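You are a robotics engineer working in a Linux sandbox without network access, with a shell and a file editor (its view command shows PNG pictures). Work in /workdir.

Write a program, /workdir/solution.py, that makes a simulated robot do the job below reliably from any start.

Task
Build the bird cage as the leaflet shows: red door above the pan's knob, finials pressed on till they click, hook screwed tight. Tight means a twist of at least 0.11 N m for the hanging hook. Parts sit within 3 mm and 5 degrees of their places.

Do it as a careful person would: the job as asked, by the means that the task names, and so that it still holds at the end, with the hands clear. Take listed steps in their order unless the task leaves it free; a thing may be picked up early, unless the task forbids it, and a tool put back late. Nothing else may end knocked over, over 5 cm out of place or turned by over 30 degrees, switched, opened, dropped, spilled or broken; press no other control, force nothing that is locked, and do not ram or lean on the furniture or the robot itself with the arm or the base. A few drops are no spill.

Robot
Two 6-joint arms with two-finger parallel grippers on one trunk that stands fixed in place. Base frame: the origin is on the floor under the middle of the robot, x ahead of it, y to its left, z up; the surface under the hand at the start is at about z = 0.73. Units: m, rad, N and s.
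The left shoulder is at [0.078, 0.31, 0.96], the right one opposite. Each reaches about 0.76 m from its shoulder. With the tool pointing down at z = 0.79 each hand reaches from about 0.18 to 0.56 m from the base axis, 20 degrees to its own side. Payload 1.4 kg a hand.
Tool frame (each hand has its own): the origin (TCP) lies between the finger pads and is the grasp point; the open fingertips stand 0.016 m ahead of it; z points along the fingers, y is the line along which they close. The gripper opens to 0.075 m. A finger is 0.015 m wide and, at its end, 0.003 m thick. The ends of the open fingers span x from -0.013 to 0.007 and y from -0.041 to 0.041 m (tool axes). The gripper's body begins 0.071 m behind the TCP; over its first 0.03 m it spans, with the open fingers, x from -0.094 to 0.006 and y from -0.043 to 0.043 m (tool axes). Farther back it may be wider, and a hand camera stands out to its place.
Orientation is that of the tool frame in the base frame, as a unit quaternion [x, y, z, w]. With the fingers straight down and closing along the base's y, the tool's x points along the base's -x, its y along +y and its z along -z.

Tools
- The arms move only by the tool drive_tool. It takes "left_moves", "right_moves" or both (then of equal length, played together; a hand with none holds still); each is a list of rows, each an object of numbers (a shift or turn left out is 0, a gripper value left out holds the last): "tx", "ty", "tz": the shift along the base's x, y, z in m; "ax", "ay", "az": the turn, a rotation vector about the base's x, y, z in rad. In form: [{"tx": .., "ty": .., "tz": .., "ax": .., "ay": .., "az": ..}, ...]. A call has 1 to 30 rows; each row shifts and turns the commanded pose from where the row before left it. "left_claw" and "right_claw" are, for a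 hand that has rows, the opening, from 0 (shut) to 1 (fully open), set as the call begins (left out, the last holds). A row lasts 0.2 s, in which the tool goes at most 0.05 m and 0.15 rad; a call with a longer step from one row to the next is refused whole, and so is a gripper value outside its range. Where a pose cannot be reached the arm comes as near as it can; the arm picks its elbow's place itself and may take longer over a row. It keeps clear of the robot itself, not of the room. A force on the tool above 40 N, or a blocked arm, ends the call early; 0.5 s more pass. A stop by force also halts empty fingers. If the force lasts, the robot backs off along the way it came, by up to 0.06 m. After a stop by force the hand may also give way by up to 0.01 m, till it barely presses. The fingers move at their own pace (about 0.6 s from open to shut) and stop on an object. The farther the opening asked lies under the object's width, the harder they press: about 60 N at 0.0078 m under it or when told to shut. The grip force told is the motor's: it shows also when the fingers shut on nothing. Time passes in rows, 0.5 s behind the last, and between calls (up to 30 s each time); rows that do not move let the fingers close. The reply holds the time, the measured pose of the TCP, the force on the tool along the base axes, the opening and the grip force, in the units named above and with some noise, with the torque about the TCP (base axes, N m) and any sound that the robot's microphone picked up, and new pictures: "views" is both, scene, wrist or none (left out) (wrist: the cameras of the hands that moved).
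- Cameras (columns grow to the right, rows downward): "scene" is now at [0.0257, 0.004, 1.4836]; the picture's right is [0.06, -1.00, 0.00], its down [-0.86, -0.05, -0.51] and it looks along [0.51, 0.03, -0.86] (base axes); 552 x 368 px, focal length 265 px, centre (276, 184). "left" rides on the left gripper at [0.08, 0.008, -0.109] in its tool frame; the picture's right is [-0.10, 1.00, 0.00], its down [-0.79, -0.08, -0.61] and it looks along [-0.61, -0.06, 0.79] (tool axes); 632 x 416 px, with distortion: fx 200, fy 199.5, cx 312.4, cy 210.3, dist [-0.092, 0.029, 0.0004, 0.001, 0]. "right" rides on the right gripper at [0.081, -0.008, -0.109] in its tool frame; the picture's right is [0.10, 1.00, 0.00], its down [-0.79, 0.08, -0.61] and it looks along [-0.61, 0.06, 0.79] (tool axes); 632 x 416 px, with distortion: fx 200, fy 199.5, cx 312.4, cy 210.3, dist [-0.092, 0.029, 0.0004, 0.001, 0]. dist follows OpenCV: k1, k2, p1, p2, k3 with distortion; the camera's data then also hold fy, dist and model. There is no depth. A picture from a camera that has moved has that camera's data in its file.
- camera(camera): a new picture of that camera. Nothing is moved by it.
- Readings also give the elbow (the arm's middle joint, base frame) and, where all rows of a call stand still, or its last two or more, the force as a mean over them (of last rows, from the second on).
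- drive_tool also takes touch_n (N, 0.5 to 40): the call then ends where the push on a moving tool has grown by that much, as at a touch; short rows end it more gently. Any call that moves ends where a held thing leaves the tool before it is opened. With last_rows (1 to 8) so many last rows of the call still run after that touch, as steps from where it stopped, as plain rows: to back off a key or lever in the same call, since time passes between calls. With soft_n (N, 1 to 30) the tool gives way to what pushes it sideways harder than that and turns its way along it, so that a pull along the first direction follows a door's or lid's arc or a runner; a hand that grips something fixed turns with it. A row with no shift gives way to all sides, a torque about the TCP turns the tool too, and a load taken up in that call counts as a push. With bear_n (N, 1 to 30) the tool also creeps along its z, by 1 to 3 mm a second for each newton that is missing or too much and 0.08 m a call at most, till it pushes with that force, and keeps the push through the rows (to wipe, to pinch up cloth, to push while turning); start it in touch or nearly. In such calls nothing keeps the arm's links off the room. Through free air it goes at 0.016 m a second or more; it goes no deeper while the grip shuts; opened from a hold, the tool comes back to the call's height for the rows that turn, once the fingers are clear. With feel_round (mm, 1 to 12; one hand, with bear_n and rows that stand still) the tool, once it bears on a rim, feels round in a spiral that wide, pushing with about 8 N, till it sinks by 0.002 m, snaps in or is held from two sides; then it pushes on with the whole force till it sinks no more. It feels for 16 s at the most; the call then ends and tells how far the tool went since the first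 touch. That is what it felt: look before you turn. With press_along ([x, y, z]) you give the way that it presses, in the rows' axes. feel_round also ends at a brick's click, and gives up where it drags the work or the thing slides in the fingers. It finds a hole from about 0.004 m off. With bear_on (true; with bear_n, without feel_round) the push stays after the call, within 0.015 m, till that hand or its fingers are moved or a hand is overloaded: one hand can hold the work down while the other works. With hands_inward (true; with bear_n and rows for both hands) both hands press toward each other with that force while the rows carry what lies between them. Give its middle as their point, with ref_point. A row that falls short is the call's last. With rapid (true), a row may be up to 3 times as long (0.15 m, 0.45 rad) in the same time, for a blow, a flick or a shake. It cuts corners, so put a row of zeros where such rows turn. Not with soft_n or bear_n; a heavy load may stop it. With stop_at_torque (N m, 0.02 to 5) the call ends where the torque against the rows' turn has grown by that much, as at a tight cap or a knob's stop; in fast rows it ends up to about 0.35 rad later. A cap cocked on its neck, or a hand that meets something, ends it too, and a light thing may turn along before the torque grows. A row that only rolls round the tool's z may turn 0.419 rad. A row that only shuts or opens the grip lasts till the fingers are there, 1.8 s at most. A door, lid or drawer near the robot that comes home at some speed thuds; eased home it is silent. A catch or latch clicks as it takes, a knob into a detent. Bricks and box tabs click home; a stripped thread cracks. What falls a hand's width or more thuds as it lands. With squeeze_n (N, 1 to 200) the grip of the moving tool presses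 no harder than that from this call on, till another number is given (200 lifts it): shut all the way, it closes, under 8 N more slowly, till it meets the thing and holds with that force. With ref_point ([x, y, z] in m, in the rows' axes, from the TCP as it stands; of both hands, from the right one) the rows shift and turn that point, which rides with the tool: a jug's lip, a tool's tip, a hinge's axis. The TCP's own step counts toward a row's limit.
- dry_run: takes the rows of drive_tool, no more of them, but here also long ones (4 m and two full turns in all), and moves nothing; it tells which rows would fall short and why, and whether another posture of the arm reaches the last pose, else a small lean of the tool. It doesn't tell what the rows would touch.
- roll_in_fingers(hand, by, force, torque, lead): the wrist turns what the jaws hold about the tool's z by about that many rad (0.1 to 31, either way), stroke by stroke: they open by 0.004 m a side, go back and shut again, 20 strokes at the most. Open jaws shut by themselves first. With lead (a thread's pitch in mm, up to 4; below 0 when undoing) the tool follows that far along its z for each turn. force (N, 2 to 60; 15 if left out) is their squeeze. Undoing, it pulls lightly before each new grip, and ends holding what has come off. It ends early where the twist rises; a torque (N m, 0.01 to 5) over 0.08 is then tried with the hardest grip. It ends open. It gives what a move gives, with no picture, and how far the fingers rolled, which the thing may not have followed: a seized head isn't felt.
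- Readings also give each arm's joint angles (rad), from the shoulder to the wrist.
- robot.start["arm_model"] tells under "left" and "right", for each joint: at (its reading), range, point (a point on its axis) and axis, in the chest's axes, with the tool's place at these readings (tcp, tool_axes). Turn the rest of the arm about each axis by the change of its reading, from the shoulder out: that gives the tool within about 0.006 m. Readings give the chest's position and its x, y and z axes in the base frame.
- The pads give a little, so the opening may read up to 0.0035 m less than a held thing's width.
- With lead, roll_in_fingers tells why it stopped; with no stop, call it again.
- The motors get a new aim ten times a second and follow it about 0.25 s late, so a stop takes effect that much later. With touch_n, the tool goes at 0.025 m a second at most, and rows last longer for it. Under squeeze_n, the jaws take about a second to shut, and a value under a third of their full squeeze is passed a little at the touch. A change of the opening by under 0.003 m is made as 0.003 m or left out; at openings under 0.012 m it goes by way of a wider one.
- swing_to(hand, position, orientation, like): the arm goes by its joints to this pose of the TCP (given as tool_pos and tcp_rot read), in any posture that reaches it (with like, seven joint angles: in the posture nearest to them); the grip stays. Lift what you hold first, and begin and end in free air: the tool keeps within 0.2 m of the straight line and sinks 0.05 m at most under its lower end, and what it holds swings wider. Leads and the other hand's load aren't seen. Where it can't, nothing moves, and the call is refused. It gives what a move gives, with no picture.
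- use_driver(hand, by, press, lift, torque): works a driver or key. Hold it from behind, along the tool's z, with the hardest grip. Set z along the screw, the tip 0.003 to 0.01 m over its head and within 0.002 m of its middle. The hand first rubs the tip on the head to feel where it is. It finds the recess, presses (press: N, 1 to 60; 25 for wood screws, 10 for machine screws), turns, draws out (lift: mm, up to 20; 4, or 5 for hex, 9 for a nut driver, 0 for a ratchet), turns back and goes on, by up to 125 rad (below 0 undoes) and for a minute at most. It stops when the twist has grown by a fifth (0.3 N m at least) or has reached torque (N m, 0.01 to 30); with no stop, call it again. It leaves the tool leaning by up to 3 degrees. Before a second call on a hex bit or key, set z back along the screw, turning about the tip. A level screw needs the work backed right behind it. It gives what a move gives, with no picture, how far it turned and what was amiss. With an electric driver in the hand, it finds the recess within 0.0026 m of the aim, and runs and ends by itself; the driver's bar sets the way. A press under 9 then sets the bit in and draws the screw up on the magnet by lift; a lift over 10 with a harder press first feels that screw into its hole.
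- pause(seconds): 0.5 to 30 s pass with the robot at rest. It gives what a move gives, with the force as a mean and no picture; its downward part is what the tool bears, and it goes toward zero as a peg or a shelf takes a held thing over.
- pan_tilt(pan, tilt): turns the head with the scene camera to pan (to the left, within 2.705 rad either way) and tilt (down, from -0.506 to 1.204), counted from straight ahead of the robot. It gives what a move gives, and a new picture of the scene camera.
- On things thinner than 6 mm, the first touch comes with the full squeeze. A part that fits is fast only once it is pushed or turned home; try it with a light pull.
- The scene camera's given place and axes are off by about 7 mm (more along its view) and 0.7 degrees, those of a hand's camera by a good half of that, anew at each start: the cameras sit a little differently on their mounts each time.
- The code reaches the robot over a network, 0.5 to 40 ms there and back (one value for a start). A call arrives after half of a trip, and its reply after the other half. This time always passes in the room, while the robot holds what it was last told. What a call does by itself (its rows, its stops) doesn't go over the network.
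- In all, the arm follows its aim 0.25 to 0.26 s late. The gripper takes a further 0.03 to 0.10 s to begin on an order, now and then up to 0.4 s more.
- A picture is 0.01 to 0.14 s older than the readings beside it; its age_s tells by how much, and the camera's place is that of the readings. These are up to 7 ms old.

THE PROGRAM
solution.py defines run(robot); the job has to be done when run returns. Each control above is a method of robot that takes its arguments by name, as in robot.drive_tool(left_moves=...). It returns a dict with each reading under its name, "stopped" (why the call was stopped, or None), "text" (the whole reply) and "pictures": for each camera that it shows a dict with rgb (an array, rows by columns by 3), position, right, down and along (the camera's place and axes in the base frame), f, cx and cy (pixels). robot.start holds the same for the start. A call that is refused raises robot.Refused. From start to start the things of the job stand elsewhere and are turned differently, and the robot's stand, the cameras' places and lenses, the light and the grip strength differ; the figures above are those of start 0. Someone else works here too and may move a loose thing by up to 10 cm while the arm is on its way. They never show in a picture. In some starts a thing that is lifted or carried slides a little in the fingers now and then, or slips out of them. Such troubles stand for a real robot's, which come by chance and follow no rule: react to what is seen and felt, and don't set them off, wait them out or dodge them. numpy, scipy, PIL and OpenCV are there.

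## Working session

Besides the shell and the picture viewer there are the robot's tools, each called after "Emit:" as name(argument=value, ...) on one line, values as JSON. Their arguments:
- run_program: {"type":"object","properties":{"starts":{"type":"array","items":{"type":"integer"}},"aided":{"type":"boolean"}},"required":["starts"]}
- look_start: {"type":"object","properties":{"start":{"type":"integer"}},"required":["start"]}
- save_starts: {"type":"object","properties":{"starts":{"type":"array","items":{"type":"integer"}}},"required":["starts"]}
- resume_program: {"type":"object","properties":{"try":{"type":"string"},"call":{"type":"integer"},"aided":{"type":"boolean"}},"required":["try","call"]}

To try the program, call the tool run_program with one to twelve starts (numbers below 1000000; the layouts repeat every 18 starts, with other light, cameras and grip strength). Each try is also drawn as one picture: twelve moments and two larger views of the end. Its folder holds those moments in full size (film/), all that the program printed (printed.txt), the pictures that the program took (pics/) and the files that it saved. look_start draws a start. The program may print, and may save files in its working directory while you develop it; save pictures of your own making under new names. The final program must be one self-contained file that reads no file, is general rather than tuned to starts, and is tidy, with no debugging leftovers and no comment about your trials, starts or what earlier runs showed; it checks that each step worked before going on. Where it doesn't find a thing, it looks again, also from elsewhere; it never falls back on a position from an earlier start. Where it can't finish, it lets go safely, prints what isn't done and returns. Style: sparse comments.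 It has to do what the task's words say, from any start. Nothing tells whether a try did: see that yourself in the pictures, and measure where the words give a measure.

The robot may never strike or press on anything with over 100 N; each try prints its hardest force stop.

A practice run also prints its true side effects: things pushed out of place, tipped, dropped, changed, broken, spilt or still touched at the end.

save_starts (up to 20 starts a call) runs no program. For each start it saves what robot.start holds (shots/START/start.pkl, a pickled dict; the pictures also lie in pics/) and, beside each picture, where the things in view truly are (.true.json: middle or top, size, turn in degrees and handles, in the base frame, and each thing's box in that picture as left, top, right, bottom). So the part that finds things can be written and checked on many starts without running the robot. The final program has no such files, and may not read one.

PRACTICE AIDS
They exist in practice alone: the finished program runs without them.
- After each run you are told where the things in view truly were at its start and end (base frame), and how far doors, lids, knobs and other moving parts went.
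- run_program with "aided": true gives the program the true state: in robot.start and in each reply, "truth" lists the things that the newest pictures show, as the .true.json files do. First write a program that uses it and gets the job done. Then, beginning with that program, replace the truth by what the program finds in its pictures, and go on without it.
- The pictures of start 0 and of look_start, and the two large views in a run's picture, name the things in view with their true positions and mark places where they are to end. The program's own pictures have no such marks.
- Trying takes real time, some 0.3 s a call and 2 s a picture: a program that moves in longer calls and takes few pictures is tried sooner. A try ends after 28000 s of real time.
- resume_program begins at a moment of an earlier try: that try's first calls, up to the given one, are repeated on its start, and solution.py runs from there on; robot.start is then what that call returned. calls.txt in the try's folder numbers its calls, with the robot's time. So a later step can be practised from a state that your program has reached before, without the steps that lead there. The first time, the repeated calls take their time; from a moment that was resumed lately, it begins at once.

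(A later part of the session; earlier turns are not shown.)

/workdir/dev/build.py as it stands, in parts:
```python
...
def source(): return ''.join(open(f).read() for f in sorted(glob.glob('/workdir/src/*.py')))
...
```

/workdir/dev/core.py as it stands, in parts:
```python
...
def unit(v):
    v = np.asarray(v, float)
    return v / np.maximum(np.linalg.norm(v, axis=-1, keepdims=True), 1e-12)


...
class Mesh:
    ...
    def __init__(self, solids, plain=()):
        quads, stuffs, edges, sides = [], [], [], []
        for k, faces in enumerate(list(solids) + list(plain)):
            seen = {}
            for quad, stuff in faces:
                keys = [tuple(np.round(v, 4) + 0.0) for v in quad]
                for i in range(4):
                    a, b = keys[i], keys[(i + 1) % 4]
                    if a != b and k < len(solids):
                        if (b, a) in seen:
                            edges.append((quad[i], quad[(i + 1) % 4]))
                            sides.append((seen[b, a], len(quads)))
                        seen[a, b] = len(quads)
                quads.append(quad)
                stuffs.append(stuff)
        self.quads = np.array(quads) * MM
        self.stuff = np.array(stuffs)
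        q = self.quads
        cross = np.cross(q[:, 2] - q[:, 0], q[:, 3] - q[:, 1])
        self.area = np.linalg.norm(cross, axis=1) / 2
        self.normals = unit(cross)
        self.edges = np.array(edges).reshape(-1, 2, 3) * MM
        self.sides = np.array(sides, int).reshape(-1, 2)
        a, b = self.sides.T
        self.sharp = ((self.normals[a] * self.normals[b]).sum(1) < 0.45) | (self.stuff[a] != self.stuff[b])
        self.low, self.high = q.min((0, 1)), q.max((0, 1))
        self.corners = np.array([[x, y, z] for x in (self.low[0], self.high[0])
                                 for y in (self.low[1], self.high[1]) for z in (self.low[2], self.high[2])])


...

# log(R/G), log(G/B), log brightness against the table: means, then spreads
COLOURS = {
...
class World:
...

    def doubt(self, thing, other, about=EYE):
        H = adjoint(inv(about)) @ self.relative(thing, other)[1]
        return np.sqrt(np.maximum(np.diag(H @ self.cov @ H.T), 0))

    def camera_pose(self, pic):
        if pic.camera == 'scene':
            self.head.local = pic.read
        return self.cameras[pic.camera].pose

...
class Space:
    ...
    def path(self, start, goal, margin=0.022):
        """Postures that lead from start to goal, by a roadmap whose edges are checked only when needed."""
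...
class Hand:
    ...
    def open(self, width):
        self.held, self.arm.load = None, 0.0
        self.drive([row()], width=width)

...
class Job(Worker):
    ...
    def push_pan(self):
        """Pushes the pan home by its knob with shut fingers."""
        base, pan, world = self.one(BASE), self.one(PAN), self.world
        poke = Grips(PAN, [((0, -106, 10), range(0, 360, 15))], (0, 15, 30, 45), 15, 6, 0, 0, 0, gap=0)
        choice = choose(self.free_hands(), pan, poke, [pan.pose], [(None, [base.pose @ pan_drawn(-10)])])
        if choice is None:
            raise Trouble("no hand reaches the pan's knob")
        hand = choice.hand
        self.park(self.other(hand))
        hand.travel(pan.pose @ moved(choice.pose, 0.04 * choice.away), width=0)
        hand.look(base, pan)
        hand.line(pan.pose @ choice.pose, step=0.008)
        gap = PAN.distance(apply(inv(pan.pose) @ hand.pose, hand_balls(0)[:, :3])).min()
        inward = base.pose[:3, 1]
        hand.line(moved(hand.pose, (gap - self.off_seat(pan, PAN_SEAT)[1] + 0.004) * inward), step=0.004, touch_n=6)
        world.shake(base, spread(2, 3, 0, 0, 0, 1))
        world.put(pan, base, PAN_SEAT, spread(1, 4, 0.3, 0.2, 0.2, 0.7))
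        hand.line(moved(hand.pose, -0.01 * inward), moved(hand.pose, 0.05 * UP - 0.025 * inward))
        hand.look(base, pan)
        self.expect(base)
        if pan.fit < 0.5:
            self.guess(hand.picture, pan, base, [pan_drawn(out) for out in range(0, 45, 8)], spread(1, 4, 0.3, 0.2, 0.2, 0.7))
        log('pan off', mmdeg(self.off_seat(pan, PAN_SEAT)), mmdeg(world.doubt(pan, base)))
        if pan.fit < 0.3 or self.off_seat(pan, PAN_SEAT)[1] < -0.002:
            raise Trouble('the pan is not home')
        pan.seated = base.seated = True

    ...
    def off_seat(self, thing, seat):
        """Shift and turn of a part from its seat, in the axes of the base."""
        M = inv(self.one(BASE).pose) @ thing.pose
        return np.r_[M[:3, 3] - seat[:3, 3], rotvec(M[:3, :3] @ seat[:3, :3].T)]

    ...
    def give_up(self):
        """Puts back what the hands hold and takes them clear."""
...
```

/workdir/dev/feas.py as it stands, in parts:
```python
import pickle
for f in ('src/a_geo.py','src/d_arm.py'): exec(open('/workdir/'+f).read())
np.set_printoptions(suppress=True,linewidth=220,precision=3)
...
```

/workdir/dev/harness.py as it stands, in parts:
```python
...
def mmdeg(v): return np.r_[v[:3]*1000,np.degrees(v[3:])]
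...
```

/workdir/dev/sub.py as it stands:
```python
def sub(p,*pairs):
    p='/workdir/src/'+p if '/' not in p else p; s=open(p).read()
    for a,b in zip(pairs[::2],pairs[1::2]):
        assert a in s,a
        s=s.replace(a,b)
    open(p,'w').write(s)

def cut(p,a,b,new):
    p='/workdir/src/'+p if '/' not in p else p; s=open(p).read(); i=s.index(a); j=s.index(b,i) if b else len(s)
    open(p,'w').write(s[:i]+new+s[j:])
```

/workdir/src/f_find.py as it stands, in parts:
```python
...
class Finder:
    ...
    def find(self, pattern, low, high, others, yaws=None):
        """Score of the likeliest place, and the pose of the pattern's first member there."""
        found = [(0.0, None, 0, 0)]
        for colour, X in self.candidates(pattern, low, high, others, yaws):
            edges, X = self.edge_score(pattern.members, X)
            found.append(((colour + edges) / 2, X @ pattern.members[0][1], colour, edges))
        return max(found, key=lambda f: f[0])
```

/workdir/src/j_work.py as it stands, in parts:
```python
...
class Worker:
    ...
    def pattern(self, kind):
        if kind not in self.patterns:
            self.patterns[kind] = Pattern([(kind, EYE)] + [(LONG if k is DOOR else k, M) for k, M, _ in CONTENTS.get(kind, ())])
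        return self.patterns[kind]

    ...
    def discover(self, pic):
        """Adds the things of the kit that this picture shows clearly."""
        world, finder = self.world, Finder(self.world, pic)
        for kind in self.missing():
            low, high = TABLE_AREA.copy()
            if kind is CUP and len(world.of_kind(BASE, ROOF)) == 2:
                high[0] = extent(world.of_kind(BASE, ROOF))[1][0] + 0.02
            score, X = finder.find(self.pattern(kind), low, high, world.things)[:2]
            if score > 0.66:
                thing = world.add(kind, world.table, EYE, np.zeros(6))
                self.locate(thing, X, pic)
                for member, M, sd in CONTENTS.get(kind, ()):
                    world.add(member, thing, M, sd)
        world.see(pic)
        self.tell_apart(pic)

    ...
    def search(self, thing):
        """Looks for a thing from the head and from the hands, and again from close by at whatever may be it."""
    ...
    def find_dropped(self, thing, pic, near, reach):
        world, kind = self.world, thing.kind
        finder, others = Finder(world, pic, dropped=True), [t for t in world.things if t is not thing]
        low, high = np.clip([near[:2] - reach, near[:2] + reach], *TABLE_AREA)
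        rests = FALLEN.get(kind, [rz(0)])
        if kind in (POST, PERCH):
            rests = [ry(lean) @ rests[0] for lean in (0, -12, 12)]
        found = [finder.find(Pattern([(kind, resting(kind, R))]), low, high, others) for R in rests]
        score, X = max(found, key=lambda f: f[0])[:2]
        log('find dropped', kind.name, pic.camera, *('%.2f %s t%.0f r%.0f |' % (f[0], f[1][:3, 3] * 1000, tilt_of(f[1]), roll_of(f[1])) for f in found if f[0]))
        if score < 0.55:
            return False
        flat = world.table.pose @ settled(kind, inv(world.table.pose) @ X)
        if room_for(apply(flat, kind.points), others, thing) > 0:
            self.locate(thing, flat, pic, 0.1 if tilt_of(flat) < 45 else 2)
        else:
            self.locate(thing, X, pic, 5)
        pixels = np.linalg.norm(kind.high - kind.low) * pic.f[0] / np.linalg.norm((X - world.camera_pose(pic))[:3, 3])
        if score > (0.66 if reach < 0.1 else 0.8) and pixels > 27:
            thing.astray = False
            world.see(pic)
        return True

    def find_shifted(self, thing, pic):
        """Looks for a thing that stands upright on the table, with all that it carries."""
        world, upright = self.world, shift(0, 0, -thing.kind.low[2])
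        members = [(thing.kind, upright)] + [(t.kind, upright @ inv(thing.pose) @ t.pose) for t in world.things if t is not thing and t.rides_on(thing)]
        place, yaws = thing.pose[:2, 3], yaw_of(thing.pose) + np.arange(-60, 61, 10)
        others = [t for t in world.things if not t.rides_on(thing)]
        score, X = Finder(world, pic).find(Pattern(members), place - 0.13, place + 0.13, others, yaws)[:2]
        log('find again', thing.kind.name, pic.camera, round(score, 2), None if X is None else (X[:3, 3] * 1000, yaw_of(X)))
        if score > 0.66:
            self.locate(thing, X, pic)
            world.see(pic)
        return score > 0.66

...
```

```bash
cd /workdir && sed -n 311,620p src/k_job.py
```

```text
                log('down', mmdeg(self.off_seat(thing, seat)))
                off = self.off_seat(thing, seat)
                if self.press(thing, choice) if thing.kind is FINIAL else off[2] < near and np.abs(off[:2]).max() < 0.006:
                    return self.release(thing, choice, seat)
            hand.line(tool(way.depth + 0.008), step=0.005)
        raise Trouble(f'the {thing.kind.name} does not go in')

    def call_onlooker(self, thing, choice):
        """A hand sees its own panel only edge-on, so the other hand's camera watches the grooves."""
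        hand, onlooker, way = choice.hand, self.other(choice.hand), WAYS_IN[thing.kind]
        seat = self.one(BASE).pose @ choice.seat
        poses = [seat @ way.pose(corner, h, 0, lean) for corner in way.corners[:2] for h, lean in ((0, 1), (-way.depth, 0))]
        postures = [q for q in hand.arm.reach(np.array(poses) @ inv(thing.local)) if joint_room(q) > 0]
        if self.view(onlooker, apply(seat, way.corners + (way.depth + 0.01) * UP), 0.21, 20, seat[:3, 1], postures):
            self.onlooker = onlooker
            onlooker.look(thing, self.one(BASE))

    def corners(self, thing, choice):
        """Corners of a part that it can be led in with, the easiest first."""
        way, hand, base = WAYS_IN[thing.kind], choice.hand, self.one(BASE)
        space, found = Space(self.world, hand.arm, choice.grips.opening, [thing], NO_POINTS), []
        for corner in way.corners:
            Q = hand.arm.reach(np.array([base.pose @ choice.seat @ way.pose(corner, h, 0, 1) @ inv(thing.local) for h in (0.01, -0.004)]))
            if joint_room(Q).min() > 0.03:
                found.append((min(joint_room(Q).min(), 0.2) + 20 * min(space.clearance(Q).min(), 0.008), corner))
        return [corner for _, corner in sorted(found, key=lambda f: -f[0])]

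    def lean_in(self, thing, choice, corner):
        """Dips one corner of the part into the opening, slides it to the wall and sets the part upright."""
        base, hand, way = self.one(BASE), choice.hand, WAYS_IN[thing.kind]

        def tool(*state):
            return base.pose @ choice.seat @ way.pose(corner, *state) @ inv(thing.local)

        def lean_on(down, sideways, *states):
            force = (base.pose @ choice.seat)[:3, :3] @ unit(np.sign(corner) * way.back) * sideways - down * UP
            hand.line(*(tool(*state) for state in states), step=0.003, force=force, point=apply(thing.local, corner * (corner[0] < 0.05, 1, 1)))

        def tell(tag):
            M = inv(choice.seat) @ inv(base.pose) @ thing.pose
            p = (apply(M, corner) - corner - way.depth * UP) * 1000 * (np.sign(corner) + UP)
            log('  ', tag, p, np.degrees(rotvec(M[:3, :3])), hand.force)

        hand.line(tool(way.above, 1, 1), step=0.008)
        self.look(hand, thing)
        tell('hover %s' % np.sign(corner[:2]))
        lean_on(0.5, 0, (0.002, 1, 1), (-way.dip, 1, 1))
        tell('dip')
        if way.lean.any():
            lean_on(0.9, 0.7, (-way.dip, 0, 1))
            tell('slid')
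            lean_on(1.6, 0.3, *[(-way.dip - 0.004 * t, 0, 1 - t) for t in (1 / 3, 2 / 3, 1)])
            tell('up')
        lean_on(1, 0, (-way.dip - 0.004, 0, 0))
        self.look(hand, thing)
        tell('seen')
        heights = apply(inv(base.pose @ choice.seat) @ thing.pose, way.corners)[:, 2] - way.depth
        if heights.max() < -0.002:
            return True
        # it has come down on the rim, which tells its height better than a picture does
        hand.doubt_grip(2)
        if heights.min() > 0:
            lowest = shift(*way.corners[heights.argmin()])
            self.world.tie(thing, base, shift(0, 0, -heights.min()) @ inv(base.pose) @ thing.pose, spread(99, 99, 1, 99, 99, 99), lowest)
        return False

    def press(self, thing, choice):
        """Pushes a finial down harder and harder; True once it is heard to snap on."""
        hand = choice.hand
        self.rig.heard, T = '', hand.pose
        for push in range(8, 33, 4):
            hand.line(T, force=-push * UP)
            if snapped := re.search('heard:.*(snap|click)', self.rig.heard):
                break
        hand.line(T, force=0 * UP)
        log('  pressed', push, bool(snapped), mmdeg(self.off_seat(thing, choice.seat)))
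        return bool(snapped)

    def release(self, thing, choice, seat):
        """Lets go of a part, which settles into its seat, and checks that it has."""
        base = self.one(BASE)
        self.let_go(thing, choice, base)
        self.world.put(thing, base, seat, spread(1, 1, 1, 0.7, 0.7, 1))
        self.look(choice.hand, thing)
        log('seated', thing.kind.name, mmdeg(self.off_seat(thing, seat)), thing.points, thing.fit)
        if thing.kind is not FINIAL:
            self.expect(thing, 0.25)
            if not self.sits(thing, seat):
                raise Trouble(f'the {thing.kind.name} does not sit right')

    def sits(self, thing, seat):
        offs = np.abs([self.off_seat(thing, seat @ turn) for turn in thing.kind.symmetries()])
        return (offs < spread(5, 5, 4, 5, 5, 8)).all(1).any()

    def fit_perch(self, thing, seat):
        """A perch is lowered past the top rails at an angle, then turned square over its cradles."""
        base = self.one(BASE)
        ways = [[shift(0, 0, h) @ seat for h in (0, 0.018)] + [at(0, 0, z, yaw) for z in (156, 185, 230)] for yaw in (-20, 20)]
        choice = self.fetch(thing, [([X @ turn for X in way], [base.pose @ X @ turn for X in way]) for way in ways for turn in PERCH.symmetries()])
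        hand, way = choice.hand, choice.seat

        def tool(X):
            return base.pose @ X @ inv(thing.local)

        hand.travel(tool(way[4]))
        hand.look(thing, base)
        for _ in range(3):
            for X in (shift(0, 0, 0.012) @ way[3], way[2], way[1]):
                hand.line(tool(X), step=0.005, touch_n=5)
                hand.look(thing, base)
                log('perch', mmdeg(self.off_seat(thing, X)))
            hand.line(tool(way[0]), step=0.004, force=-0.7 * UP)
            hand.look(thing, base)
            off = self.off_seat(thing, way[0])
            log('down', mmdeg(off))
            if off[2] + 0.08 * abs(off[4]) < 0.004:
                return self.release(thing, choice, way[0])
            hand.line(*map(tool, way[1:]), step=0.005)
        raise Trouble('the perch does not drop into its cradles')

    # ---- the hook

    def fit_hook(self, thing, seat):
        if thing.parent is not self.one(ROOF):
            self.start_thread(thing, seat)
        self.screw_down(thing)

    def watch_roof(self, hand, *things):
        """The cage stands loose, so a nut that binds can turn it."""
        base, roof = self.one(BASE), self.one(ROOF)
        hand.look(*things, roof)
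        if roof.fit < 0.5:
            places = [base.local @ at(0, 0, 0, yaw) for yaw in range(-80, 81, 8)]
            self.guess(hand.picture, base, self.world.table, places, spread(4, 4, 0.2, 0.1, 0.1, 3), 0.5)

    def start_thread(self, thing, seat):
        """Sets the nut on the stud and turns it under a light push until it has sunk onto the thread."""
        base, roof = self.one(BASE), self.one(ROOF)
        targets = [(X, [base.pose @ X @ at(0, 0, h, yaw) for h, yaw in ((0, 0), (30, 0), (0, -40), (0, -80))])
                   for X in seat @ at(0, 0, 11) @ HEADINGS[::3]]
        choice = self.fetch(thing, targets)
        hand, yaw = choice.hand, yaw_of(base.pose @ choice.seat)

        def tool(height, turn):
            return roof.pose @ at(0, 0, height, yaw - yaw_of(roof.pose) - turn) @ inv(thing.local)

        hand.travel(tool(STUD_TOP + 30, 0))
        hand.look(thing, roof)
        checkpoint(self, 'hover')
        for _ in range(5):
            hand.line(tool(STUD_TOP + 5, 0), step=0.008)
            self.watch_roof(hand, thing)
            hand.line(tool(STUD_TOP - 1, 0), step=0.003, force=-1.0 * UP)
            hand.line(*(tool(STUD_TOP - 3, turn) for turn in (20, 40, 60, 40, 20, 0, 20, 40, 60, 80)), force=-1.5 * UP)
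            self.watch_roof(hand, thing)
            M = inv(roof.pose) @ thing.pose
            log('thread', M[:3, 3] * 1000)
            if M[2, 3] < (STUD_TOP - 2) * MM and np.linalg.norm(M[:2, 3]) < 0.004:
                hand.line(hand.pose, force=0 * UP)
                self.world.put(thing, roof, at(0, 0, M[2, 3] / MM, yaw_of(M)), spread(0.2, 0.2, 0.7, 0.2, 0.2, 3))
                return hand.leave(choice)
            hand.line(*(tool(STUD_TOP + 5, turn) for turn in (80, 40)))
        raise Trouble('the hook does not go onto its stud')

    def widest_swing(self, thing):
        """The hand and the grip that can turn the hook farthest in one stroke, and the headings that they reach."""
        grips, found = self.grips[HOOK], []
        for hand, index in product(self.hands.values(), range(3)):
            axis = self.one(ROOF).pose @ shift(0, 0, thing.local[2, 3])
            reached = np.tile(joint_room(hand.arm.reach(axis @ HEADINGS @ grips.poses[index])) > 0.08, 2)
            first = np.argmax(reached[1:] & ~reached[:-1]) + 1
            headings = 5 * (first + np.arange(min(np.argmin(reached[first:]), 34)))
            found.append((len(headings), Choice(hand, grips, index, None, 0), headings))
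        _, choice, headings = max(found, key=lambda f: f[0])
        if len(headings) < 25:
            raise Trouble('no hand has room to turn the hook')
        return choice, headings

    def screw_down(self, thing):
        """Turns the nut in strokes, taking it each time with its ring along the fingers, until it is tight."""
        roof, world, (choice, headings) = self.one(ROOF), self.world, self.widest_swing(thing)
        hand, middle = choice.hand, np.median(headings)

        def tool(heading):
            return roof.pose @ at(0, 0, thing.local[2, 3] / MM, heading) @ choice.pose

        def heading():
            return middle + wrap(yaw_of(inv(roof.pose) @ hand.pose @ inv(choice.pose)) - middle)

        def arc(end):
            return [tool(a) for a in np.linspace(heading(), end, 8)[1:]]

        def along_ring(within):
            return headings[np.abs(wrap(headings - yaw_of(thing.local), 180)) < within]

        self.park(self.other(hand))
        away = rz(yaw_of(roof.pose) + middle) @ choice.away
        hand.travel(moved(tool(middle), 0.06 * away), width=choice.grips.opening)
        for back in (0.025, 0):
            hand.look(roof)
            hand.line(moved(tool(middle), back * away), step=0.008)
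        snug = False
        for _ in range(60):
            self.watch_roof(hand)
            log('screw', thing.local[:3, 3] * 1000, round(yaw_of(thing.local)), thing.fit, snug)
            if thing.fit < 0.3:
                thing.astray = True
                raise Trouble('the hook has come off its stud')
            hand.line(*arc(along_ring(33)[-1]), turn=0.13)
            hand.shut(200 if snug else 20)
            start, twist = heading(), 0.0
            if snug:
                for k, end in enumerate(np.arange(start - 2, max(start - 32, headings[0]), -2)):
                    hand.line(tool(end), force=0 * UP)
                    twist = hand.torque[2]
                    log('  twist', k, twist)
                    if twist > TIGHT or (k > 3 and twist < 0.05):
                        break
                snug = twist >= 0.05
            else:
                push = 1.5 if thing.local[2, 3] > (STUD_TOP - 5) * MM else 0
                snug = not hand.line(*arc(headings[0]), turn=0.1, force=-push * UP, stop_at_torque=0.11)
            hand.line(hand.pose, force=0 * UP)
            turned = start - heading()
            thing.local = thing.local @ at(0, 0, -PITCH * turned / 360, -turned)
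            world.shake(thing, spread(0, 0, 0.2, 0, 0, 8))
            hand.open(choice.grips.opening)
            if twist > TIGHT:
                hand.look(roof)
                log('tight', thing.local[:3, 3] * 1000, twist)
                hand.leave(choice)
                if thing.local[2, 3] < (BOSS_TOP + 2) * MM:
                    return
                raise Trouble('the hook binds before it is down')
        raise Trouble('the hook does not get tight')

    # ---- the whole job

    def fit_next(self, kind, seat):
        """Fits the part of this kind that is under way, else the loose one nearest to the middle. One that is boxed in comes last."""
        self.onlooker = None
        if kind is LONG:
            self.make_sure(kind)
        loose = [t for t in self.world.of_kind(kind) if not t.seated]
        thing = min(loose, key=lambda t: (not (t.in_hand or t.rides_on(self.one(BASE))), t.stuck, t.home is None, abs(t.pose[1, 3])))
        if thing.in_hand or kind in (FINIAL, HOOK) or not self.sits(thing, seat):
            {PERCH: self.fit_perch, HOOK: self.fit_hook}.get(kind, self.fit)(thing, seat)
        thing.seated = True

    def steps(self):
        yield 'finding the kit', self.survey
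        yield 'the pan', self.fit_pan
        yield 'pushing the pan home', self.push_pan
        yield 'bringing the base within reach', self.bring_base_near
        yield 'the pan, which creeps as the base slides', self.push_pan
        for kind, seats in SEATS.items():
            for k, seat in enumerate(seats):
                yield f'{kind.name} {k + 1} of {len(seats)}', partial(self.fit_next, kind, seat)

    def attempt(self, step):
        self.world.berth = 0.0
        for tries_left in range(6, -1, -1):
            try:
                if tries_left < 6:
                    self.recover()
                if self.world.fences:
                    self.notice_changes()
                return step()
            except Trouble as trouble:
                log('TROUBLE', trouble)
                checkpoint(self, 'trouble')
                if not tries_left:
                    raise

    def give_up(self):
        """Puts back what the hands hold and takes them clear."""
        for hand in self.hands.values():
            with suppress(Trouble):
                if hand.held:
                    self.put_back(hand)
            with suppress(Trouble):
                if hand.held:
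                    hand.line(moved(hand.pose, (TABLE_Z - hand.held.pose[2, 3]) * UP), step=0.005, touch_n=3)
            with suppress(Trouble):
                hand.open(OPEN_WIDTH)
                self.park(hand)


def run(robot):
    job = Job(robot)
    steps = list(job.steps())
    for k, (_, step) in enumerate(steps):
        try:
            job.attempt(step)
        except Trouble as trouble:
            job.give_up()
            print(f'Stopped: {trouble}. Not done: ' + ', '.join(name for name, _ in steps[k:]))
            return
    print('The bird cage is built.')
```

```bash
cd /workdir && cat dev/sub.py && cat dev/harness.py && grep -l "crack" runs/0*/trace.txt | head; python3 -m pyflakes --version; python3 -m pycodestyle --version
```

```text
def sub(p,*pairs):
    p='/workdir/src/'+p if '/' not in p else p; s=open(p).read()
    for a,b in zip(pairs[::2],pairs[1::2]):
        assert a in s,a
        s=s.replace(a,b)
    open(p,'w').write(s)

def cut(p,a,b,new):
    p='/workdir/src/'+p if '/' not in p else p; s=open(p).read(); i=s.index(a); j=s.index(b,i) if b else len(s)
    open(p,'w').write(s[:i]+new+s[j:])
"""Development wrapper: tracing, overlays, checkpoints."""
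import sys,pickle,time,os,traceback,re
sys.path.insert(0,'/workdir/dev')
import core
from core import *
np.set_printoptions(suppress=True,linewidth=200,precision=1)
S=dict(n=0,pic=0,t0=time.time(),job=None,time=0)
def log(*a):
    with open('trace.txt','a') as f: print(f"[{S['n']}]",*a,file=f)
core.log=log
def mmdeg(v): return np.r_[v[:3]*1000,np.degrees(v[3:])]
core.mmdeg=mmdeg
def overlay(w,pic):
    raw=pic.raw; im=cv2.resize(raw[:,:,::-1],None,fx=2,fy=2,interpolation=cv2.INTER_CUBIC)
    im=(255*(im/255.)**0.8).astype(np.uint8); o=w.outline(pic,4)
    if len(o.uv):
        o.scan(4); a=o.agree(np.zeros(len(o.uv)))
        for uv,g in zip(o.uv,a): cv2.circle(im,tuple(np.round(((uv+.5)*2-.5)*8).astype(int)),5,(0,255,0) if g>.5 else (255,0,255),-1,cv2.LINE_AA,3)
    return im if pic.camera=='scene' else im[::-1,::-1]
_pi=Picture.__init__
def pi(self,camera,data): _pi(self,camera,data); self.raw=data['rgb']; self.data={k:v for k,v in data.items()}
Picture.__init__=pi
_see=World.see
def see(self,pic,watch=()):
    before={t:t.local for t in self.things}; cam=self.camera_pose(pic)
    os.makedirs('ov',exist_ok=True)
    if S.get('keep'): pickle.dump((Dump.dumps((self,pic.camera,pic.data,watch))),open(f"ov/{S['n']}.pkl",'wb'))
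    r=_see(self,pic,watch)
    e=mmdeg(untwist(inv(cam)@self.camera_pose(pic)))
    log('see',pic.camera,'inn %.1f %.2f'%(np.linalg.norm(e[:3]),np.linalg.norm(e[3:])),*[f"{t.kind.name}:{t.fit:.2f}/{t.points} {mmdeg(untwist(inv(before[t])@t.local))}" for t in watch])
    cv2.imwrite(f"ov/{S['n']}.jpg",overlay(self,pic),[1,88]); return r
World.see=see
_call=Rig.call
def call(self,name,**k):
    S['n']+=1; r=_call(self,name,**k); S['time']=r.get('time_s',S['time'])
    if 'truth' in r: S['truth']=r['truth']
    if name!='camera':
        h='left' if 'left_moves' in k or k.get('hand')=='left' else 'right'
        extra=[l for l in r['text'].split('\n') if not re.match(r'(time_s|left_|right_|chest|head pan|(left|right) joints allow)',l)]
        log(name,h[0],len(k.get(h+'_moves',())),{a:(round(b,2) if isinstance(b,float) else b) for a,b in k.items() if 'moves' not in a and a!='views'} or '','t',S['time'],'F',r.get(h+'_force'),'w %.1f'%(1000*r.get(h+'_gripper_width',0)),*extra)
    return r
Rig.call=call
KINDS={k:v for k,v in vars(core).items() if isinstance(v,Kind)}
class Dump(pickle.Pickler):
    def persistent_id(self,o):
        if isinstance(o,Kind):
            for k,v in KINDS.items():
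                if v is o: return k
        if isinstance(o,(Picture,)) or (S['job'] is not None and o is S['job'].rig.robot): return 'none'
    @staticmethod
    def dumps(o):
        import io; f=io.BytesIO(); Dump(f).dump(o); return f.getvalue()
class Load(pickle.Unpickler):
    def persistent_load(self,p): return KINDS.get(p)
    @staticmethod
    def loads(b):
        import io; return Load(io.BytesIO(b)).load()
def checkpoint(job,tag):
    os.makedirs('ck',exist_ok=True); rep=job.rig.reply; job.rig.reply=None; pat=job.patterns; job.patterns={}
    open(f"ck/{S['n']}.pkl",'wb').write(Dump.dumps((job,S['n'],tag))); job.rig.reply=rep; job.patterns=pat
    log('== checkpoint',tag,'real %.0f'%(time.time()-S['t0']))
core.checkpoint=checkpoint
def truth_of(job):
    out=[]
    for t in (S.get('truth') or {}).get('things',[]) if isinstance(S.get('truth'),dict) else (S.get('truth') or []):
        out.append('%s %s %s'%(t['name'],np.round(np.array(t['centre'])*1000).astype(int).tolist(),t.get('size')))
    return out
_fa=Worker.find_again
def fa(self,thing,pic,*a):
    r=_fa(self,thing,pic,*a)
    if pic.camera=='scene': log('truth',[l for l in truth_of(self) if thing.kind.name.split()[-1] in l])
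    return r
Worker.find_again=fa
def fixup(job):
    job.world.berth=0
    for h in job.hands.values():
        if not hasattr(h,'goal'): h.goal,h.lead=h.arm.q.copy(),h.command-h.arm.q
        if not hasattr(h,'strain'): h.strain=np.zeros(6)
        if not hasattr(h,'held'): h.held=h.choice=None; h.grip_width=0
    for t in job.world.things:
        if not hasattr(t,'sought'): t.sought=False
        if not hasattr(t,'stuck'): t.stuck=0
        if not hasattr(t,'home'): t.home=None; t.astray=False
        if not getattr(t,'votes',None):
            t.votes,t.turned={},0
            if t.kind in (BASE,SHORT,LONG,DOOR): t.votes={f:10.*(f==(t.kind,0)) for f in ([(BASE, 0), (BASE, 180)] if t.kind is BASE else [(SHORT, 0), (SHORT, 180), (LONG, 0), (DOOR, 0)])}
    if os.path.exists('/workdir/dev/fix.py'): exec(open('/workdir/dev/fix.py').read())
def begin(robot,resume=None):
    S['keep']=True
    if resume and robot.start.get('time_s',1)>0:
        job,S['n'],tag=Load.loads(open('/workdir/runs/%s/ck/%d.pkl'%resume,'rb').read()); job.rig.robot=robot; job.grips=make_grips(); fixup(job)
    else: job=Job(robot)
    S['job']=job; return job
python3.13: No module named pyflakes
python3.13: No module named pycodestyle
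```

```bash
cd /workdir && python3 - <<'EOF'
import sys; sys.path.insert(0,'dev')
from sub import *
sub('f_find.py',"found = [(0.0, None, 0, 0)]","found = [(0.0, None)]",
 "X @ pattern.members[0][1], colour, edges))","X @ pattern.members[0][1]))")
sub('j_work.py',"finder.find(self.pattern(kind), low, high, world.things)[:2]","finder.find(self.pattern(kind), low, high, world.things)",
 "score, X = max(found, key=lambda f: f[0])[:2]","score, X = max(found, key=lambda f: f[0])",
 "others, yaws)[:2]","others, yaws)")
sub('k_job.py',"""partial(self.fit_next, kind, seat)
""","""partial(self.fit_next, kind, seat)
        yield 'taking the hands clear', self.park_both
""")
EOF
cat > dev/final.py <<'EOF'
"""Writes the single-file program without the development hooks."""
import re,sys,ast,builtins
sys.path.insert(0,'/workdir/dev')
from build import source
s=source()
s=re.sub(r"        def tell\(tag\):\n(?:            .*\n)+\n","",s)
s=re.sub(r"(?m)^ *(if \w+: )?(log|checkpoint|tell)\(.*\n","",s)
for w in ('log','checkpoint','mmdeg','tell'):
    assert not re.search(r'(?<![\w.])%s\('%w,s.replace('log(R/G), log(G/B)','')),w
tree=ast.parse(s)
names=[n.id for n in ast.walk(tree) if isinstance(n,ast.Name) and isinstance(n.ctx,ast.Load)]+[n.attr for n in ast.walk(tree) if isinstance(n,ast.Attribute) and isinstance(n.ctx,ast.Load)]
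defined=[n.name for n in ast.walk(tree) if isinstance(n,(ast.FunctionDef,ast.ClassDef))]
defined+=[a.asname or a.name for n in ast.walk(tree) if isinstance(n,(ast.Import,ast.ImportFrom)) for a in n.names]
defined+=[t.id for n in tree.body if isinstance(n,ast.Assign) for x in n.targets for t in ast.walk(x) if isinstance(t,ast.Name)]
defined+=[n.attr for n in ast.walk(tree) if isinstance(n,ast.Attribute) and isinstance(n.ctx,ast.Store)]
print('unused:',sorted({d for d in defined if d not in names and not d.startswith('__')}))
for f in ast.walk(tree):
    if isinstance(f,ast.FunctionDef):
        load={n.id for n in ast.walk(f) if isinstance(n,ast.Name) and isinstance(n.ctx,ast.Load)}
        store={n.id for n in ast.walk(f) if isinstance(n,ast.Name) and isinstance(n.ctx,ast.Store)}|{a.arg for a in f.args.args}
        if u:=store-load-{'_','self'}: print('unused in',f.name,u)
print('lines',s.count('\n'),'over 130:',sum(len(l)>130 for l in s.split('\n')),'over 120:',sum(len(l)>120 for l in s.split('\n')),'max',max(map(len,s.split('\n'))))
open(sys.argv[1] if len(sys.argv)>1 else '/workdir/dev/final_out.py','w').write(s)
EOF
python3 dev/final.py && python3 -c "
import sys; sys.path.insert(0,'dev'); import final_out; print('ok')"
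```

```text
unused: ['area', 'doubt', 'run']
unused in press {'thing'}
lines 2836 over 130: 46 over 120: 101 max 152
ok
```

```bash
cd /workdir && python3 - <<'EOF'
import sys; sys.path.insert(0,'dev')
from sub import *
sub('a_geo.py',"""        cross = np.cross(q[:, 2] - q[:, 0], q[:, 3] - q[:, 1])
        self.area = np.linalg.norm(cross, axis=1) / 2
        self.normals = unit(cross)
""","""        self.normals = unit(np.cross(q[:, 2] - q[:, 0], q[:, 3] - q[:, 1]))
""")
cut('e_world.py',"    def doubt(self","    def camera_pose","")
sub('k_job.py',", mmdeg(world.doubt(pan, base)))",")",
 "def press(self, thing, choice):","def press(self, hand):",
 """        hand = choice.hand
        self.rig.heard, T""","""        self.rig.heard, T""",
 "log('  pressed', push, bool(snapped), mmdeg(self.off_seat(thing, choice.seat)))","log('  pressed', push, bool(snapped))",
 "self.press(thing, choice) if","self.press(hand) if",
 """        except Trouble as trouble:
            job.give_up()""","""        except Exception as trouble:
            job.give_up()""")
EOF
grep -n "\.area\|\.doubt(" src/*.py dev/*.py | grep -v "core.py\|final_out" | head; python3 dev/final.py; echo "dict()" > dev/cfg.txt; python3 dev/build.py; export OMP_NUM_THREADS=1; bash dev/ad.sh "[3,8]"
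```

```text
unused: ['run']
lines 2829 over 130: 46 over 120: 100 max 152
3 ok 21s base [370.  50.] -75 ease 0.49 [(np.float64(0.43), np.float64(0.43), np.float64(0.43))] slides 5 picks 20 early told 2 relays 1 low []
8 ok 13s base [400. -80.] -97 ease 0.33 [(np.float64(0.33), np.float64(0.33), np.float64(0.33))] slides 4 picks 20  told 2 relays 1 low []
```

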